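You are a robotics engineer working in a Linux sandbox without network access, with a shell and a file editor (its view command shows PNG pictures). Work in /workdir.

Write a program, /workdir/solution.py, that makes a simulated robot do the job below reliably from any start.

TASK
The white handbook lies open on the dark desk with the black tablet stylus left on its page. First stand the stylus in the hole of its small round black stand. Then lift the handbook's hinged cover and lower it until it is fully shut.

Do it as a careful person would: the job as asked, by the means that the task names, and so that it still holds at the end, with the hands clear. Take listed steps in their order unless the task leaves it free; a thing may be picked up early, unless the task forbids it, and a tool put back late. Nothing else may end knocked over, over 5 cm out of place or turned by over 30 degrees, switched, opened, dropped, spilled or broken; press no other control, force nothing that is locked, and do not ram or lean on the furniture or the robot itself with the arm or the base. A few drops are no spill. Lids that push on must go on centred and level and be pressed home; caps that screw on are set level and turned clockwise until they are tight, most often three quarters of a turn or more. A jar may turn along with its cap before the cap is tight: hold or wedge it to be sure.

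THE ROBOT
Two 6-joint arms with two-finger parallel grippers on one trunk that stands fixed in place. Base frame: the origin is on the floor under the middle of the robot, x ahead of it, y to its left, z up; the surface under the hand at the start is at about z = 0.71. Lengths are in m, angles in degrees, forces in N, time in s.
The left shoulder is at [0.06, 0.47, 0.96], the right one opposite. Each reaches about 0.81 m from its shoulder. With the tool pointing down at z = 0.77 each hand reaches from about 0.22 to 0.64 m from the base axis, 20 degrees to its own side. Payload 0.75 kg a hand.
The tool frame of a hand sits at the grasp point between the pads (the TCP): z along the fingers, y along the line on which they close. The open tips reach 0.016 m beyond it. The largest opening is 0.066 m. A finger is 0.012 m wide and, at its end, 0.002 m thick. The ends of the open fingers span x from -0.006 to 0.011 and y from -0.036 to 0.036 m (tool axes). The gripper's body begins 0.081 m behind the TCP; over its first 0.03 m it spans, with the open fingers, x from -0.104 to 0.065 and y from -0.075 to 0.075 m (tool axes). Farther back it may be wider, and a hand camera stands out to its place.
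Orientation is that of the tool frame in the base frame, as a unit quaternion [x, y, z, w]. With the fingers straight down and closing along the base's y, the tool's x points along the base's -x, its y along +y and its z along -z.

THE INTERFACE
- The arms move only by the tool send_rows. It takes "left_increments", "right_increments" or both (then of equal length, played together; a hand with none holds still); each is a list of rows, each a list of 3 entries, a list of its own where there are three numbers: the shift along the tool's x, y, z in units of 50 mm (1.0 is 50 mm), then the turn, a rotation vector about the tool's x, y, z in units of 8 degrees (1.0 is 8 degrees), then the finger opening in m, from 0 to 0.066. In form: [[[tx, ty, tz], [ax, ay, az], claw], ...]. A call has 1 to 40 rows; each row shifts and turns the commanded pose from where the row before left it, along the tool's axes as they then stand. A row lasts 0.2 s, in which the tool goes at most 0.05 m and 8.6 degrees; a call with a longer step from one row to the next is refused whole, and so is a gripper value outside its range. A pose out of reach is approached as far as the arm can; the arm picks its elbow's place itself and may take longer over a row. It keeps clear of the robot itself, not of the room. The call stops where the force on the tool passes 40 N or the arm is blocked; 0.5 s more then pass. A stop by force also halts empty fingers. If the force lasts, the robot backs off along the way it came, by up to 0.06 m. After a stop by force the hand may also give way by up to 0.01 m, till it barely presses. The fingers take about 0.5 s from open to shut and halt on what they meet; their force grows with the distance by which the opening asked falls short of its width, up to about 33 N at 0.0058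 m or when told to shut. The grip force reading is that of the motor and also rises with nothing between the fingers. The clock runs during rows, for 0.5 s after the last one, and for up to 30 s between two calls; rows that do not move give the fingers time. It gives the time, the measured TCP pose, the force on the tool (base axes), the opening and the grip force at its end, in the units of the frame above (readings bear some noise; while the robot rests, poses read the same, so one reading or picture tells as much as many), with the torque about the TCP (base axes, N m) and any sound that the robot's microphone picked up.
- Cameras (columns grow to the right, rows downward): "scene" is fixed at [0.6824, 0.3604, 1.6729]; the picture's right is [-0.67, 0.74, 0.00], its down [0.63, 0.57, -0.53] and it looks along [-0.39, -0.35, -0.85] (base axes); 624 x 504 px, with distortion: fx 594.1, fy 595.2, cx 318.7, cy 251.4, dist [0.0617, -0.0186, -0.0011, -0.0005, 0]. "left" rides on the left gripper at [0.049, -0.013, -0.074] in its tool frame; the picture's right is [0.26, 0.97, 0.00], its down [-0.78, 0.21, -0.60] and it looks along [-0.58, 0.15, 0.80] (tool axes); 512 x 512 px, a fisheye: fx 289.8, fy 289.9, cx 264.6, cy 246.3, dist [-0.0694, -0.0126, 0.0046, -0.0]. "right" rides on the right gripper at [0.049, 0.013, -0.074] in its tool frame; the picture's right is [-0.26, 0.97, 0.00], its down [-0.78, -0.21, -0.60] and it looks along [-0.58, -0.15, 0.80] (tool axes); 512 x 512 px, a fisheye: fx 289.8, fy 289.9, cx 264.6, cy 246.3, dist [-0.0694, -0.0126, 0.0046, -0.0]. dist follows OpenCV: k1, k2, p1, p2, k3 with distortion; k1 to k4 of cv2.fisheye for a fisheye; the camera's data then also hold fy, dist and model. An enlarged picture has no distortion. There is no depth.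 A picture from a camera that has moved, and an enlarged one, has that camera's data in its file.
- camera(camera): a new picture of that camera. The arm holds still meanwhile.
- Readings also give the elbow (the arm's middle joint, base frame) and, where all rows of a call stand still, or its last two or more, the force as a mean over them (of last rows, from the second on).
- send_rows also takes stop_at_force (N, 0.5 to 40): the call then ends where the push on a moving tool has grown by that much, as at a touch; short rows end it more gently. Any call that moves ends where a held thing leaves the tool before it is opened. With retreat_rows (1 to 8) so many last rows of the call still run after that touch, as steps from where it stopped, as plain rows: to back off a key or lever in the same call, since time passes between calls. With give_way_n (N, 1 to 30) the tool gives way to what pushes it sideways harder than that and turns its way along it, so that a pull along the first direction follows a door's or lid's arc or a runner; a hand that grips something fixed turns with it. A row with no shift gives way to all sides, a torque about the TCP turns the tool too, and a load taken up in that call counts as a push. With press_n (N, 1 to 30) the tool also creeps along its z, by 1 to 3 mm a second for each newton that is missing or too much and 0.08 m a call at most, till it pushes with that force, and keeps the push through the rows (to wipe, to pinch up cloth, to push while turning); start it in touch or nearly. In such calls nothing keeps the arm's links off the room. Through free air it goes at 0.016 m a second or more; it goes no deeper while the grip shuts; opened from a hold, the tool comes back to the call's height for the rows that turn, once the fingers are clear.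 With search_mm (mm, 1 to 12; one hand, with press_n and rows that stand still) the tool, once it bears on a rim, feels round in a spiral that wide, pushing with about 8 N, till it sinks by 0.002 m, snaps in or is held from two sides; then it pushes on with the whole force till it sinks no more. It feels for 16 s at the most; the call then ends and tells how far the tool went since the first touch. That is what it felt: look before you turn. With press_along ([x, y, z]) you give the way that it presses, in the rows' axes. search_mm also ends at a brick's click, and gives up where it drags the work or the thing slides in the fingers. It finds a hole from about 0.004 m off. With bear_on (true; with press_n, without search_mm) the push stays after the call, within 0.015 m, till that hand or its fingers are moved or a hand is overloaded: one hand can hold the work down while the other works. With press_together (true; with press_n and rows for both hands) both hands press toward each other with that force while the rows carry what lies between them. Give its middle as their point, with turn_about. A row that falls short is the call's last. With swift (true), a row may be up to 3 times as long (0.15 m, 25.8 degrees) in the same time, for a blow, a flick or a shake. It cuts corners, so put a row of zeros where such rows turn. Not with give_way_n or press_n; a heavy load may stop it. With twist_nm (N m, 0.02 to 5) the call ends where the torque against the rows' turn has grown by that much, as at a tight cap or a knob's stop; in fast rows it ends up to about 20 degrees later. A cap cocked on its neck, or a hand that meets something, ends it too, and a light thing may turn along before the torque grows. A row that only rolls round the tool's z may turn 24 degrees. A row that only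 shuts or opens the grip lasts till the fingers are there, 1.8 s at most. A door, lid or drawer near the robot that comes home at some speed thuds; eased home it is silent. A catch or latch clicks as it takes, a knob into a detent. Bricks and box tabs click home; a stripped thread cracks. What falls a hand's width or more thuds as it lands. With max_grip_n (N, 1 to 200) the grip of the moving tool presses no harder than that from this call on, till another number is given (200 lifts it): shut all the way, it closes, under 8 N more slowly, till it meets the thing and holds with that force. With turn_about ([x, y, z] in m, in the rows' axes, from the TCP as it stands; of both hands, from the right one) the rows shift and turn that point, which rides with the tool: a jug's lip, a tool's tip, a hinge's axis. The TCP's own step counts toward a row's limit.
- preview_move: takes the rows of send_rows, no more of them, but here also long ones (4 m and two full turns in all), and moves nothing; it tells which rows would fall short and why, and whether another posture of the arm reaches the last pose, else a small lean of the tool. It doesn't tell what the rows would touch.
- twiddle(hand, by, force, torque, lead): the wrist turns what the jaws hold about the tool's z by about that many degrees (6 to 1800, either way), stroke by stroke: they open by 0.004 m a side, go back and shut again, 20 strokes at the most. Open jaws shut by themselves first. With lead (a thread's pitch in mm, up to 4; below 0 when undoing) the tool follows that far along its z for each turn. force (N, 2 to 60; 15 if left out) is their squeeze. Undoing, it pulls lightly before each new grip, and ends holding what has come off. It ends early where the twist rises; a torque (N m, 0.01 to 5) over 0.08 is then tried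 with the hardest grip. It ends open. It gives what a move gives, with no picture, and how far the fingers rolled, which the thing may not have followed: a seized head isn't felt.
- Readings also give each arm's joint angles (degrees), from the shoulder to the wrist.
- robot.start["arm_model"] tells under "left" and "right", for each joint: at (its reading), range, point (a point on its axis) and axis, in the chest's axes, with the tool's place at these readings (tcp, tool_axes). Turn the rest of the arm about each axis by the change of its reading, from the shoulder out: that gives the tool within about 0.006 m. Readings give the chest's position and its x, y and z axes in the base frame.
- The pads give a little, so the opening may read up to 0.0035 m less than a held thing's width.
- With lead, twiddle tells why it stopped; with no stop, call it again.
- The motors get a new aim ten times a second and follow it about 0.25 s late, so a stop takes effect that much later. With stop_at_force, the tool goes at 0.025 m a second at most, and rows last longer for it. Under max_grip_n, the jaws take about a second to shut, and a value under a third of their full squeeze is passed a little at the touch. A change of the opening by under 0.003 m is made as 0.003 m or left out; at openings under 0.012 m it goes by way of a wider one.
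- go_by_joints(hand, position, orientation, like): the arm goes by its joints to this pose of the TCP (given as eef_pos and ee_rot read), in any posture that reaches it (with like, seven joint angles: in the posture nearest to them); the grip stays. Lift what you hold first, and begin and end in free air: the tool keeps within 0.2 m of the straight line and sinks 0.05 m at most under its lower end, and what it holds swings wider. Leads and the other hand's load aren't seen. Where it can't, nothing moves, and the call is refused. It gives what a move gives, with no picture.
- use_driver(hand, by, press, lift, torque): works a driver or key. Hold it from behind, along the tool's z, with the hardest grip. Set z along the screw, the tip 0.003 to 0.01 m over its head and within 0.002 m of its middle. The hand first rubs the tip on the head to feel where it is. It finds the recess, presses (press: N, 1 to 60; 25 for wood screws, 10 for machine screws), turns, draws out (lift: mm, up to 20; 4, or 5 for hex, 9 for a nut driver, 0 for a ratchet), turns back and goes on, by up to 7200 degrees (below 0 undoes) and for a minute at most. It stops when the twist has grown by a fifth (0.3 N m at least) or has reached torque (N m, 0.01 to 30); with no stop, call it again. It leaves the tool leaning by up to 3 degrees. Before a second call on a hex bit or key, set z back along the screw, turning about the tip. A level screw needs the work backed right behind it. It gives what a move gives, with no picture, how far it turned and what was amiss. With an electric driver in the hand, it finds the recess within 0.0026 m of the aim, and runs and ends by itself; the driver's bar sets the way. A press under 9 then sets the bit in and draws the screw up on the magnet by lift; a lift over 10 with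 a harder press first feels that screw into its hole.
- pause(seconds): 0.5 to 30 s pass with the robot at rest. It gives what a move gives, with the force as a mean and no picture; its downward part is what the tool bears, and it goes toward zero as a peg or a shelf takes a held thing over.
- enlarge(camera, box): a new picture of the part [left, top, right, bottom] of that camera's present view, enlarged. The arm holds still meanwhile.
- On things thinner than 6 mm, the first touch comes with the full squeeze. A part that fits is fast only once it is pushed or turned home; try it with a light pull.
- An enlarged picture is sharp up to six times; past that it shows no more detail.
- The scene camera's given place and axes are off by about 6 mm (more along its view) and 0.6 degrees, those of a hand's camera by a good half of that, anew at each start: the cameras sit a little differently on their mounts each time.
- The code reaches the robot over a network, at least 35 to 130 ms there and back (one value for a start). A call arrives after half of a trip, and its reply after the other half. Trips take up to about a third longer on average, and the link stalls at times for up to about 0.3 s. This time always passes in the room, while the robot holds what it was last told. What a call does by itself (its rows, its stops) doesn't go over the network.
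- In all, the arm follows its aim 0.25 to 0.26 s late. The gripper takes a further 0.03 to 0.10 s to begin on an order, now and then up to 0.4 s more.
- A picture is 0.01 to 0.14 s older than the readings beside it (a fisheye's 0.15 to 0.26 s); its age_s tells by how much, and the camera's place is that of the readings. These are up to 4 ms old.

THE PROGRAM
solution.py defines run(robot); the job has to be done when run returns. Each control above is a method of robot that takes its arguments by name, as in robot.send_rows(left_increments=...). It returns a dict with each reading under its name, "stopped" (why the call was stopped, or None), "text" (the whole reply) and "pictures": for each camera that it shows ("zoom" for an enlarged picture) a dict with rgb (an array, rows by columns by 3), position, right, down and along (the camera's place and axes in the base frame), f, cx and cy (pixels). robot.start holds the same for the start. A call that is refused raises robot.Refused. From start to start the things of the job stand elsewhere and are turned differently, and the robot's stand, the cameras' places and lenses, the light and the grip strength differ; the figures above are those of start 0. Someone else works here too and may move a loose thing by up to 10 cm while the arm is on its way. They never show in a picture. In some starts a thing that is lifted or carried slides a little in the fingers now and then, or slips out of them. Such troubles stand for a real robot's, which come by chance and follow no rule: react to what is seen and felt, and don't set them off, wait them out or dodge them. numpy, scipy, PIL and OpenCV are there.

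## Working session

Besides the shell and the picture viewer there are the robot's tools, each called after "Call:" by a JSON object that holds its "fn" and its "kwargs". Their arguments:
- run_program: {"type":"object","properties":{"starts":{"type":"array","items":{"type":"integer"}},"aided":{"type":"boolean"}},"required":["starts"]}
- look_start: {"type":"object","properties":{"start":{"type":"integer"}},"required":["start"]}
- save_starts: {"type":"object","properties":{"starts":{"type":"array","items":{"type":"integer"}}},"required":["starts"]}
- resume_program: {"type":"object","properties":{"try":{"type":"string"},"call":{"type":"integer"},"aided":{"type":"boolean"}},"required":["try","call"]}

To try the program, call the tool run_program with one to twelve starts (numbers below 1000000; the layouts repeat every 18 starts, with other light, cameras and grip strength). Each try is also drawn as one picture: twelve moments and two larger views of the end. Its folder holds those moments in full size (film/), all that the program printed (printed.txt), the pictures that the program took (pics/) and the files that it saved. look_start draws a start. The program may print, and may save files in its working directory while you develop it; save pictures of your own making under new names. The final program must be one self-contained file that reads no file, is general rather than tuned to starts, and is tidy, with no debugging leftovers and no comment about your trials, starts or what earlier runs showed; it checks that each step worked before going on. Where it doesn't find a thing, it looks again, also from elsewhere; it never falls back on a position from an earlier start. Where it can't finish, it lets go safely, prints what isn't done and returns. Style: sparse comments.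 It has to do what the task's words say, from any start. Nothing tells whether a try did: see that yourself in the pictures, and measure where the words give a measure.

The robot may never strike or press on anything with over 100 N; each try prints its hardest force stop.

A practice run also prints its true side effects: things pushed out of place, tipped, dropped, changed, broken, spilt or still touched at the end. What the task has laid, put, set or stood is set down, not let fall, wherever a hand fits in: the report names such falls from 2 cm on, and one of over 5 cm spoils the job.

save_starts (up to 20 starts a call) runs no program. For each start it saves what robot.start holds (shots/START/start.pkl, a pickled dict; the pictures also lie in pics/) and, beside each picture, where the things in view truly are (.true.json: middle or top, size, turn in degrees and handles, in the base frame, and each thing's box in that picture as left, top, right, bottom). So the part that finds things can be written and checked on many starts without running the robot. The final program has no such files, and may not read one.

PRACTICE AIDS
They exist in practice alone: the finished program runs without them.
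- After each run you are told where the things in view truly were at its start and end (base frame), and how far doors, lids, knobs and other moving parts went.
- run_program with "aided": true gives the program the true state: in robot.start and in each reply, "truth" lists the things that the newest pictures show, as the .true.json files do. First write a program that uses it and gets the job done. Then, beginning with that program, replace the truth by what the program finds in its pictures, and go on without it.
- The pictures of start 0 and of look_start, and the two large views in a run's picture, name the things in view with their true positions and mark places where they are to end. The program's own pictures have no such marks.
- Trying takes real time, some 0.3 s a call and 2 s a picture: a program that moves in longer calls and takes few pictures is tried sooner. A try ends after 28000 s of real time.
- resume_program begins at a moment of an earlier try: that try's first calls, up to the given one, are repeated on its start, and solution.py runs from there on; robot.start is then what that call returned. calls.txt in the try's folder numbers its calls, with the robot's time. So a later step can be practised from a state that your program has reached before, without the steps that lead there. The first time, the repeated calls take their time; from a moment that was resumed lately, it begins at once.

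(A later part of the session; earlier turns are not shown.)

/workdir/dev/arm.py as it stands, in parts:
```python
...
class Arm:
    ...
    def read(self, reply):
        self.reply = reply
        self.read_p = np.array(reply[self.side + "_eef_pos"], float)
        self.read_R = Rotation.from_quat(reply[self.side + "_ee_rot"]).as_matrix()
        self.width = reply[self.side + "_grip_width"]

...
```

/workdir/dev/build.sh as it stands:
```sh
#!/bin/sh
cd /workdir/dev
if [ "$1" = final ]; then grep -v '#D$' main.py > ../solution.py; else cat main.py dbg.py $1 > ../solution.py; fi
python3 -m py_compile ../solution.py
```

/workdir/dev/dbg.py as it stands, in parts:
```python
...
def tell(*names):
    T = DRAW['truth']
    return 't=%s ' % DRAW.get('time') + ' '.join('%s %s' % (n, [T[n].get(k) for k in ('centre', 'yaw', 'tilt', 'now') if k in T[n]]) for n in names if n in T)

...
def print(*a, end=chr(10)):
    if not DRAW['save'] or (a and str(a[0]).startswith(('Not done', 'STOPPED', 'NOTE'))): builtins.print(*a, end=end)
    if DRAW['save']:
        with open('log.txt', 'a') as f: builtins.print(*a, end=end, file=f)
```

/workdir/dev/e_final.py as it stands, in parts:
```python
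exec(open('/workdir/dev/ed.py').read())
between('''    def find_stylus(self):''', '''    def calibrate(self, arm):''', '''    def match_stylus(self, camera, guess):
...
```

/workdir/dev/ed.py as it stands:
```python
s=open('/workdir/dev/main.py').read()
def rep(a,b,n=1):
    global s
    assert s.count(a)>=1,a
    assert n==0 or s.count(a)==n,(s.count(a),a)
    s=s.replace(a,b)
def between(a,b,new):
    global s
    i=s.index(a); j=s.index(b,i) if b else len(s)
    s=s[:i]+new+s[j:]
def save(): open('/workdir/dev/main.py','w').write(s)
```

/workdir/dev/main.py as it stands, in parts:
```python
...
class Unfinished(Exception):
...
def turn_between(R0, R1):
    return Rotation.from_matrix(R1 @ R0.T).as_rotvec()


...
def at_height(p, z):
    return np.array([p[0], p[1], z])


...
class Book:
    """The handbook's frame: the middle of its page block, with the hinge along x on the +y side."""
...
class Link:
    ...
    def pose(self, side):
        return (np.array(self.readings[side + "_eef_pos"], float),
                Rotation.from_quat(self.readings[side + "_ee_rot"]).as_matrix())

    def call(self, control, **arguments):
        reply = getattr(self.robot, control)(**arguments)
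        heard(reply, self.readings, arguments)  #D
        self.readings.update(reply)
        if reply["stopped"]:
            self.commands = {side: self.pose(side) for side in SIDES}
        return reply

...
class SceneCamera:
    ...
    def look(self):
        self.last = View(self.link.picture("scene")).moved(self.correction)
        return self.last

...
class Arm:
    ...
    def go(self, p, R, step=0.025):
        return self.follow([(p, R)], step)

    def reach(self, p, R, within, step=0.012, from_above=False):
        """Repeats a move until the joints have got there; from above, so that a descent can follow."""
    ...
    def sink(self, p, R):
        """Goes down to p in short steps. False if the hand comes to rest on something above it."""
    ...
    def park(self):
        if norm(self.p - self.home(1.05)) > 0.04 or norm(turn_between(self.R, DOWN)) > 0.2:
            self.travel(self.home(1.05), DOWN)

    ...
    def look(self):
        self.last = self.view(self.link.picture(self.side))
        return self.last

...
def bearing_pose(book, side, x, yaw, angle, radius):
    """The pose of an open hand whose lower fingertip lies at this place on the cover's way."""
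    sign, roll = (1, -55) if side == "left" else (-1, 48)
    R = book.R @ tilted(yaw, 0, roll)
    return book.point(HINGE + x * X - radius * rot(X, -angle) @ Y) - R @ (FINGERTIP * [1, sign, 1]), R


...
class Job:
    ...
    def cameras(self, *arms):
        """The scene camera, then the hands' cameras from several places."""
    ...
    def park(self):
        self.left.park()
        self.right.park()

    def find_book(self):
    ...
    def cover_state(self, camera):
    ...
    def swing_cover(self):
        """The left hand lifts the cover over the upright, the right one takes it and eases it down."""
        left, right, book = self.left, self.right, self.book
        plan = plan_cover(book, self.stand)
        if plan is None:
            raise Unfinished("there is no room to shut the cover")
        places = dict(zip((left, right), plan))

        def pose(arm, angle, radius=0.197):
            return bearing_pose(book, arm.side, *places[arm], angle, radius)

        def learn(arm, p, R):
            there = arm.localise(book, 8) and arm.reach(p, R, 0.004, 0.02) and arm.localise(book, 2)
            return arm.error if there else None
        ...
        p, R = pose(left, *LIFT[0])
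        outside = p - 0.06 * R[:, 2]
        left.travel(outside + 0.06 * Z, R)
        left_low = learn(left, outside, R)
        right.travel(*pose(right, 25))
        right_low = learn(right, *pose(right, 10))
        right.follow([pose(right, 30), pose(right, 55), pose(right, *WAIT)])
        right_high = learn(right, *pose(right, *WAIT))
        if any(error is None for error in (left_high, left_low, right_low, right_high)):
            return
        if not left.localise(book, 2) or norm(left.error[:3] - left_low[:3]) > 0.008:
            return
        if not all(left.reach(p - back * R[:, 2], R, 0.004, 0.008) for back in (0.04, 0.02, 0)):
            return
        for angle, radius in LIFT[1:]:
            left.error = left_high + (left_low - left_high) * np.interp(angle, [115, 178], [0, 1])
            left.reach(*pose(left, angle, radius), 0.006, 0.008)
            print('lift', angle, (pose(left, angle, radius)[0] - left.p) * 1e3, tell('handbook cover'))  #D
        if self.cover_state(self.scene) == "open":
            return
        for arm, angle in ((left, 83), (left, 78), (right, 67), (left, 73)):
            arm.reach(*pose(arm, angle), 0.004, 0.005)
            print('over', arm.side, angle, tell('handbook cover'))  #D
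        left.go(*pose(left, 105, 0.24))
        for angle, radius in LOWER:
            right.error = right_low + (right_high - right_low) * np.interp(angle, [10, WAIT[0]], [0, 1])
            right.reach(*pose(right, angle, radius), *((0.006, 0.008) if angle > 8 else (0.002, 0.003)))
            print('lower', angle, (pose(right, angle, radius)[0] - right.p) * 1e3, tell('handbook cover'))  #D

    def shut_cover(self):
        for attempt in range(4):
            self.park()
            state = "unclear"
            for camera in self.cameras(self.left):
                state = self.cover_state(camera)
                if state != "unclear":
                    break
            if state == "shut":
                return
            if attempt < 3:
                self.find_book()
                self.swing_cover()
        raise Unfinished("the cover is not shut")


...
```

View /workdir/runs/026_start115/film.png

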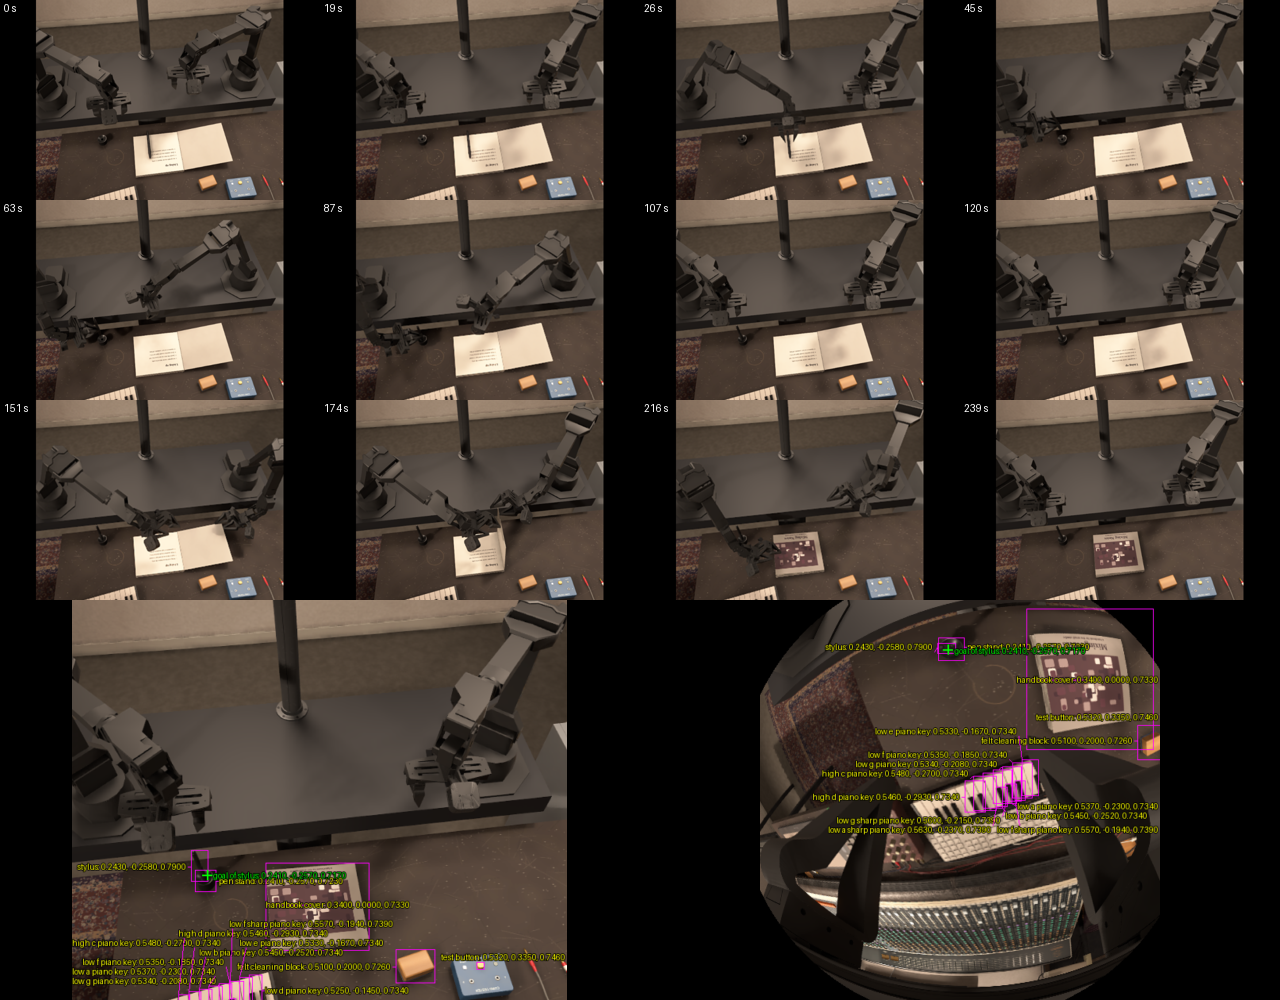

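```bash
cd /workdir/runs/026_start115 && ls pics | tail -14 | tr '\n' ' '; ls; tail -22 calls.txt | cut -c1-220; python3 - <<'EOF'
from PIL import Image
import glob
a=Image.open('film/10_216s.png'); b=Image.open('film/11_239s.png'); c=Image.open('../026_start111/'+'film/'+sorted(__import__('os').listdir('../026_start111/film'))[-1])
print(a.size,b.size)
W=Image.new('RGB',(1260,640))
W.paste(a.crop((170,290,380,504)).resize((630,640),Image.LANCZOS),(0,0))
W.paste(b.crop((170,290,380,504)).resize((630,640),Image.LANCZOS),(630,0))
W.save('/workdir/dev/v115.png')
EOF
```

```text
163_scene.json 163_scene.png 203_scene.json 203_scene.png 204_scene.json 204_scene.png 205_zoom.json 205_zoom.png 207_left.json 207_left.png 208_left.json 208_left.png 209_zoom.json 209_zoom.png calls.txt
film
film.png
fit001.jpg
fit002.jpg
fit003.jpg
fit004.jpg
fit005.jpg
fit006.jpg
fit007.jpg
fit008.jpg
fit009.jpg
fit010.jpg
fit011.jpg
fit012.jpg
fit013.jpg
fit014.jpg
fit015.jpg
fit016.jpg
fit017.jpg
fit018.jpg
fit019.jpg
fit020.jpg
fit021.jpg
fit022.jpg
fit023.jpg
fit024.jpg
fit025.jpg
fit026.jpg
fit027.jpg
fit028.jpg
fit029.jpg
fit030.jpg
fit031.jpg
fit032.jpg
fit033.jpg
fit034.jpg
fit035.jpg
fit036.jpg
fit037.jpg
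fit038.jpg
fit039.jpg
fit040.jpg
fit041.jpg
fit042.jpg
fit043.jpg
fit044.jpg
fit045.jpg
fit046.jpg
fit047.jpg
fit048.jpg
fit049.jpg
fit050.jpg
fit051.jpg
fit052.jpg
fit053.jpg
fit054.jpg
fit055.jpg
log.txt
pics
printed.txt
solution.py
161 206.2 s send_rows
162 207.3 s send_rows
163 208.5 s send_rows
164 209.5 s send_rows
165 210.7 s send_rows
166 211.9 s send_rows
167 212.8 s send_rows
168 213.8 s send_rows
169 215.2 s send_rows
170 216.3 s send_rows
171 217.9 s send_rows
172 220.3 s send_rows
173 224.3 s send_rows
174 226.4 s send_rows
175 226.5 s camera
176 226.6 s camera
177 226.6 s enlarge
178 233.1 s send_rows
179 233.2 s camera
180 233.2 s camera
181 233.3 s enlarge
182 239.4 s send_rows
(640, 400) (640, 400)
```

View /workdir/dev/v115.png

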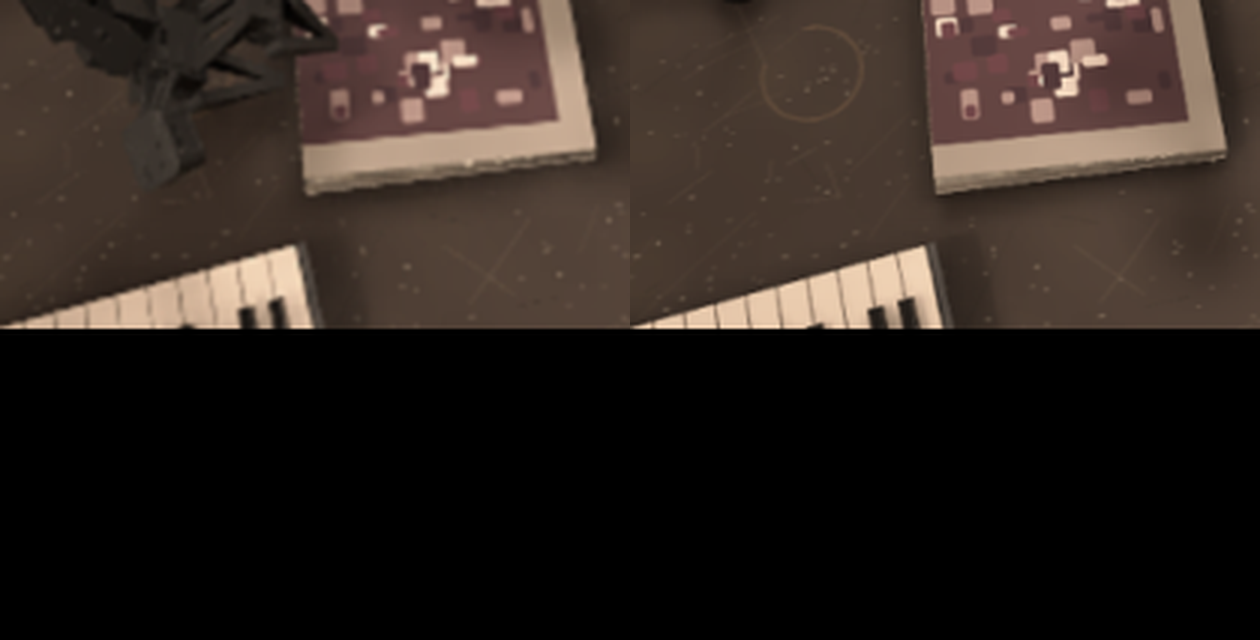

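```bash
cd /workdir/dev && sed -n 150,162p ../runs/026_start115/calls.txt; grep -a -E "localise right|^book" ../runs/026_start115/log.txt | tail -7 | cut -c1-200; cat > r_pat.py <<'EOF'

def run(robot):
    job = Job(robot)
    right = job.right
    job.scene.look()
    builtins.print('start', tell('handbook cover'), right.p)
    for _ in range(2):
        job.right.link.call('pause', seconds=5)
        job.scene.look()
        builtins.print('waited', tell('handbook cover'))
    book = Book(0.34, 0.0, 0)
    p0, R = bearing_pose(book, 'right', 0.015, 0, 0.4, 0.24)
    right.error = np.r_[p0 - right.read_p, turn_between(right.read_R, R)]
    builtins.print('error', right.error * 1e3)
    right.reach(p0 + 0.035 * Z, R, 0.004)
    p, R = bearing_pose(book, 'right', 0.015, 0, 0, 0.2)
    right.reach(p + 0.03 * Z, R, 0.004, from_above=True)
    job.scene.look()
    builtins.print('above', tell('handbook cover'), (right.p - p) * 1e3)
    for i in range(18):
        right.go(at_height(p, right.p[2] - 0.0025), R)
        job.scene.look()
        builtins.print('down', tell('handbook cover', 'handbook'), (right.p - p) * 1e3, (right.link.commands['right'][0] - right.read_p) * 1e3, right.link.readings['right_wrist_force'])
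    right.go(p + 0.06 * Z, R)
    job.scene.look()
    builtins.print('up', tell('handbook cover'))
EOF
sh build.sh r_pat.py
```

```text
150 190.5 s send_rows
151 191.5 s send_rows
152 193.1 s send_rows
153 194.2 s send_rows
154 195.8 s send_rows
155 197.4 s send_rows
156 198.9 s send_rows
157 200.7 s send_rows
158 202.1 s send_rows
159 203.4 s send_rows
160 204.8 s send_rows
161 206.2 s send_rows
162 207.3 s send_rows
[5]   localise right [16.6 -7.6 -1.9] [-1.4 -0.4  4.1] [12 20 16  4  0  0] err [18.2 -5.7 -1.1] [-1.4 -0.4  4.1] 
[10]   localise right [ 1.3 -0.6  0.3] [-1.2 -0.4 -0.5] [21  0 18  0 11  0] err [19.6 -7.7  0.1] [-2.6 -0.8  3.6] 
[17]   localise right [-5.4 -5.7 -3.9] [ 3.7 -2.4  0.1] [20 22 24 20 22 20] err [17.7 -4.7 -0.9] [ 1.  -2.4  2.8] 
[48]   localise right [-0.2  1.2  1.6] [-1.2  0.1  0.7] [13 18 18 23 17 21] err [16.7 -4.2 -0.3] [-0.2 -2.2  3.6] 
[49]   localise right [ 0.9  0.5 -1.5] [ 0.2 -0.3  0.1] [ 9  0 22 10 20 23] err [17.9 -3.3 -1.3] [ 0.  -2.5  3.7] 
[50]   localise right [-1.8  1.6 -0. ] [-0.9 -0.1 -0.4] [ 2 11  0 18 23 24] err [16.5 -3.2 -2. ] [-0.9 -2.6  3.2] 
[51]   localise right [-0.2  0.5 -0.3] [ 0.  -0.1 -0.1] [ 0  9  0 22 24 21] err [16.5 -2.7 -2.1] [-0.9 -2.7  3.2] 
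```

Call:
{"fn": "resume_program", "kwargs": {"try": "026_start115", "call": 171, "aided": true}}

```text
start 115: the program ran to its end; ended at 254 s after 47 calls; force stops 0; side effects: none; picture: runs/027_start115/film.png
truly, at the start (base frame, m): stylus middle [0.294, -0.038, 0.73], turned -90.0 degrees; pen stand middle [0.241, -0.258, 0.723], turned 82.0 degrees; handbook cover middle [0.34, 0.219, 0.744], turned to 170.0 degrees (shut 0.0, open 170.0); handbook middle [0.34, 0.0, 0.717], turned -90.0 degrees; low d piano key middle [0.525, -0.145, 0.734], turned to -0.0 degrees (shut 0.0, open 4.0); low c piano key middle [0.526, -0.122, 0.734], turned to -0.0 degrees (shut 0.0, open 4.0); low e piano key middle [0.533, -0.167, 0.734], turned to -0.0 degrees (shut 0.0, open 4.0); low f piano key middle [0.535, -0.185, 0.734], turned to -0.0 degrees (shut 0.0, open 4.0); low g piano key middle [0.534, -0.208, 0.734], turned to -0.0 degrees (shut 0.0, open 4.0); low c sharp piano key middle [0.548, -0.131, 0.739], turned to -0.0 degrees (shut 0.0, open 4.0); low d sharp piano key middle [0.551, -0.152, 0.739], turned to -0.0 degrees (shut 0.0, open 4.0); low a piano key middle [0.537, -0.23, 0.734], turned to -0.0 degrees (shut 0.0, open 4.0); low f sharp piano key middle [0.557, -0.194, 0.739], turned to -0.0 degrees (shut 0.0, open 4.0); low g sharp piano key middle [0.56, -0.215, 0.739], turned to -0.0 degrees (shut 0.0, open 4.0); low b piano key middle [0.545, -0.252, 0.734], turned to -0.0 degrees (shut 0.0, open 4.0); low a sharp piano key middle [0.563, -0.237, 0.739], turned to -0.0 degrees (shut 0.0, open 4.0)
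truly, at the end (base frame, m): stylus middle [0.243, -0.258, 0.79], turned -154.0 degrees; pen stand middle [0.241, -0.257, 0.723], turned 82.0 degrees; handbook cover middle [0.34, -0.001, 0.725], turned to -0.0 degrees (shut 0.0, open 170.0); handbook middle [0.34, 0.0, 0.717], turned -90.0 degrees; low c piano key middle [0.526, -0.122, 0.734], turned to -0.0 degrees (shut 0.0, open 4.0); low d piano key middle [0.525, -0.145, 0.734], turned to -0.0 degrees (shut 0.0, open 4.0); low e piano key middle [0.533, -0.167, 0.734], turned to -0.0 degrees (shut 0.0, open 4.0); low c sharp piano key middle [0.548, -0.131, 0.739], turned to -0.0 degrees (shut 0.0, open 4.0); low f piano key middle [0.535, -0.185, 0.734], turned to -0.0 degrees (shut 0.0, open 4.0); low d sharp piano key middle [0.551, -0.152, 0.739], turned to -0.0 degrees (shut 0.0, open 4.0); low g piano key middle [0.534, -0.208, 0.734], turned to -0.0 degrees (shut 0.0, open 4.0); low f sharp piano key middle [0.557, -0.194, 0.739], turned to -0.0 degrees (shut 0.0, open 4.0); low a piano key middle [0.537, -0.23, 0.734], turned to -0.0 degrees (shut 0.0, open 4.0); low g sharp piano key middle [0.56, -0.215, 0.739], turned to -0.0 degrees (shut 0.0, open 4.0); fn key middle [0.597, -0.051, 0.718], slid to -0.0 (shut 0.0, open 0.002); low b piano key middle [0.545, -0.252, 0.734], turned to -0.0 degrees (shut 0.0, open 4.0)
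truly, parts that move: handbook cover turns from 0 (shut) to 170 (open) degrees: 170 at the start, -0 to 170 on the way, -0 at the end; low d piano key turns from 0 (shut) to 4 (open) degrees: -0 at the start, -0 to -0 on the way, -0 at the end; low c piano key turns from 0 (shut) to 4 (open) degrees: -0 at the start, -0 to -0 on the way, -0 at the end; low e piano key turns from 0 (shut) to 4 (open) degrees: -0 at the start, -0 to -0 on the way, -0 at the end; low f piano key turns from 0 (shut) to 4 (open) degrees: -0 at the start, -0 to -0 on the way, -0 at the end; low g piano key turns from 0 (shut) to 4 (open) degrees: -0 at the start, -0 to -0 on the way, -0 at the end; low c sharp piano key turns from 0 (shut) to 4 (open) degrees: -0 at the start, -0 to -0 on the way, -0 at the end; low d sharp piano key turns from 0 (shut) to 4 (open) degrees: -0 at the start, -0 to -0 on the way, -0 at the end
7]
down t=236.5 handbook cover [[0.34, 0.0, 0.733], 3.8] handbook [[0.34, 0.0, 0.717], -90.0, 0] [ 1.1  1.1 24.3] [ -4.5  -0.7 -15.2] [-2.7, -2.7, 4.2]
down t=237.6 handbook cover [[0.34, 0.0, 0.733], 3.8] handbook [[0.34, 0.0, 0.717], -90.0, 0] [ 1.2  0.9 23.9] [ -5.7  -1.6 -17.3] [2.0, 1.7, 5.2]
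down t=238.7 handbook cover [[0.34, 0.0, 0.733], 3.8] handbook [[0.34, 0.0, 0.717], -90.0, 0] [-0.2  0.1 20.3] [ -5.5  -1.7 -16.2] [-2.7, -0.4, 5.1]
down t=239.7 handbook cover [[0.34, 0.0, 0.733], 3.8] handbook [[0.34, 0.0, 0.717], -90.0, 0] [ 0.1  0.1 19. ] [ -5.6  -1.8 -17.4] [2.3, 1.7, 5.0]
down t=240.8 handbook cover [[0.34, 0.0, 0.733], 3.8] handbook [[0.34, 0.0, 0.717], -90.0, 0] [-0.8 -0.8 14.5] [ -4.8  -1.1 -15.4] [-1.2, 0.0, 5.0]
down t=241.8 handbook cover [[0.34, 0.0, 0.733], 3.8] handbook [[0.34, 0.0, 0.717], -90.0, 0] [-0.5 -0.8 11.9] [ -4.3  -0.3 -15.3] [-1.9, -1.9, 6.1]
NOTE 242.9 heard thud
down t=242.9 handbook cover [[0.34, -0.001, 0.725], -0.0] handbook [[0.34, 0.0, 0.717], -90.0, 0] [-2.3 -1.7  6.7] [ -2.    1.4 -12.6] [-8.7, -6.1, 7.9]
down t=243.9 handbook cover [[0.34, -0.001, 0.725], -0.0] handbook [[0.34, 0.0, 0.717], -90.0, 0] [ 0.8 -0.5  5.8] [ -2.8   1.9 -14.2] [-7.9, -8.0, 7.2]
down t=244.9 handbook cover [[0.34, -0.001, 0.725], -0.0] handbook [[0.34, 0.0, 0.717], -90.0, 0] [ 1.5 -0.3  3.5] [ -4.3   2.2 -14.4] [-8.9, -8.6, 6.2]
down t=246.0 handbook cover [[0.34, -0.001, 0.725], -0.0] handbook [[0.34, 0.0, 0.717], -90.0, 0] [0.5 0.7 1.9] [ -4.8   1.5 -15.3] [-5.7, -6.9, 7.7]
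down t=247.1 handbook cover [[0.34, -0.001, 0.725], -0.0] handbook [[0.34, 0.0, 0.717], -90.0, 0] [ 0.1  1.  -1.4] [ -4.9   0.5 -14.5] [-3.0, -4.9, 7.5]
down t=248.1 handbook cover [[0.34, -0.001, 0.725], -0.0] handbook [[0.34, 0.0, 0.717], -90.0, 0] [-0.1  1.2 -2.2] [ -4.8  -0.7 -16.2] [-8.8, -6.7, 8.5]
down t=249.2 handbook cover [[0.34, -0.001, 0.725], -0.0] handbook [[0.34, 0.0, 0.717], -90.0, 0] [-0.2  1.5 -2.4] [ -4.6  -2.2 -18.5] [-7.5, -7.5, 9.4]
down t=250.2 handbook cover [[0.34, -0.001, 0.725], -0.0] handbook [[0.34, 0.0, 0.717], -90.0, 0] [ 0.1  1.6 -2.5] [ -4.7  -3.8 -20.9] [-5.1, -2.8, 11.5]
down t=251.2 handbook cover [[0.34, -0.001, 0.725], -0.0] handbook [[0.34, 0.0, 0.717], -90.0, 0] [ 1.4  2.1 -2.6] [ -6.1  -5.9 -23.3] [-1.9, -0.3, 11.7]
down t=252.3 handbook cover [[0.34, -0.001, 0.725], -0.0] handbook [[0.34, 0.0, 0.717], -90.0, 0] [ 1.5  1.8 -2.9] [ -7.6  -7.7 -25.5] [-3.3, -1.3, 12.8]
up t=253.7 handbook cover [[0.34, -0.001, 0.725], -0.0]
```

```bash
cd /workdir/dev && cp main.py main_026.py && python3 - <<'EOF'
exec(open('/workdir/dev/ed.py').read())
rep('''        """The left hand lifts the cover over the upright, the right one takes it and eases it down."""
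''', '''        """The left hand lifts the cover over the upright, the right one takes it and eases it down.

        True if the fingertip that presses it home at the end comes to rest at the shut cover's height.
        """
''')
rep('''left_low, right_low, right_high)):
            return
''', '''left_low, right_low, right_high)):
            return False
''')
rep('''- left_low[:3]) > 0.008:
            return
''', '''- left_low[:3]) > 0.008:
            return False
''')
rep('''for back in (0.04, 0.02, 0)):
            return
''', '''for back in (0.04, 0.02, 0)):
            return False
''')
rep('''        if self.cover_state(self.scene) == "open":
            return
''', '''        if self.cover_state(self.scene) == "open":
            return False
''')
between('''
    def shut_cover(self):''', '''

def run(robot):''', '''        p, R = pose(right, 0)
        for over in (right.p + 0.07 * Z, p + 0.07 * Z, p + 0.014 * Z):
            right.reach(over, R, 0.005)
        right.sink(p - 0.008 * Z, R)
        print('pressed', (right.p - p) * 1e3, tell('handbook cover'))  #D
        return right.p[2] < p[2] + 0.01

    def looks_shut(self):
        states = map(self.cover_state, self.cameras(self.left))
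        return next((state for state in states if state != "unclear"), "unclear") == "shut"

    def shut_cover(self):
        self.park()
        for _ in range(3):
            self.find_book()
            pressed = self.swing_cover()
            self.park()
            if pressed and self.looks_shut():
                return
        raise Unfinished("the cover is not shut")
''')
save()
EOF
sh build.sh; sed -n '/def swing_cover/,$p' main.py
```

```text
    def swing_cover(self):
        """The left hand lifts the cover over the upright, the right one takes it and eases it down.

        True if the fingertip that presses it home at the end comes to rest at the shut cover's height.
        """
        left, right, book = self.left, self.right, self.book
        plan = plan_cover(book, self.stand)
        if plan is None:
            raise Unfinished("there is no room to shut the cover")
        places = dict(zip((left, right), plan))

        def pose(arm, angle, radius=0.197):
            return bearing_pose(book, arm.side, *places[arm], angle, radius)

        def learn(arm, p, R):
            there = arm.localise(book, 8) and arm.reach(p, R, 0.004, 0.02) and arm.localise(book, 2)
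            return arm.error if there else None

        # The open book is the only landmark, so the errors at both ends of each way are taken beforehand.
        left.opening = right.opening = OPEN
        left.travel(*pose(left, 115))
        left_high = learn(left, *pose(left, 115))
        p, R = pose(left, *LIFT[0])
        outside = p - 0.06 * R[:, 2]
        left.travel(outside + 0.06 * Z, R)
        left_low = learn(left, outside, R)
        right.travel(*pose(right, 25))
        right_low = learn(right, *pose(right, 10))
        right.follow([pose(right, 30), pose(right, 55), pose(right, *WAIT)])
        right_high = learn(right, *pose(right, *WAIT))
        if any(error is None for error in (left_high, left_low, right_low, right_high)):
            return False
        if not left.localise(book, 2) or norm(left.error[:3] - left_low[:3]) > 0.008:
            return False
        if not all(left.reach(p - back * R[:, 2], R, 0.004, 0.008) for back in (0.04, 0.02, 0)):
            return False
        for angle, radius in LIFT[1:]:
            left.error = left_high + (left_low - left_high) * np.interp(angle, [115, 178], [0, 1])
            left.reach(*pose(left, angle, radius), 0.006, 0.008)
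            print('lift', angle, (pose(left, angle, radius)[0] - left.p) * 1e3, tell('handbook cover'))  #D
        if self.cover_state(self.scene) == "open":
            return False
        for arm, angle in ((left, 83), (left, 78), (right, 67), (left, 73)):
            arm.reach(*pose(arm, angle), 0.004, 0.005)
            print('over', arm.side, angle, tell('handbook cover'))  #D
        left.go(*pose(left, 105, 0.24))
        for angle, radius in LOWER:
            right.error = right_low + (right_high - right_low) * np.interp(angle, [10, WAIT[0]], [0, 1])
            right.reach(*pose(right, angle, radius), *((0.006, 0.008) if angle > 8 else (0.002, 0.003)))
            print('lower', angle, (pose(right, angle, radius)[0] - right.p) * 1e3, tell('handbook cover'))  #D
        p, R = pose(right, 0)
        for over in (right.p + 0.07 * Z, p + 0.07 * Z, p + 0.014 * Z):
            right.reach(over, R, 0.005)
        right.sink(p - 0.008 * Z, R)
        print('pressed', (right.p - p) * 1e3, tell('handbook cover'))  #D
        return right.p[2] < p[2] + 0.01

    def looks_shut(self):
        states = map(self.cover_state, self.cameras(self.left))
        return next((state for state in states if state != "unclear"), "unclear") == "shut"

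    def shut_cover(self):
        self.park()
        for _ in range(3):
            self.find_book()
            pressed = self.swing_cover()
            self.park()
            if pressed and self.looks_shut():
                return
        raise Unfinished("the cover is not shut")


def run(robot):
    job = Job(robot)
    undone = "the stylus is not in its stand and the handbook is not shut"
    try:
        job.find_book()
        job.stand_stylus()
        undone = "the handbook is not shut"
        job.shut_cover()
        undone = "the stylus is not in its stand"
        if not job.stands():
            raise Unfinished("it was not seen there at the end")
    except (Unfinished, robot.Refused) as trouble:
        print(f"Not done: {undone} ({trouble}).")
    job.park()
```

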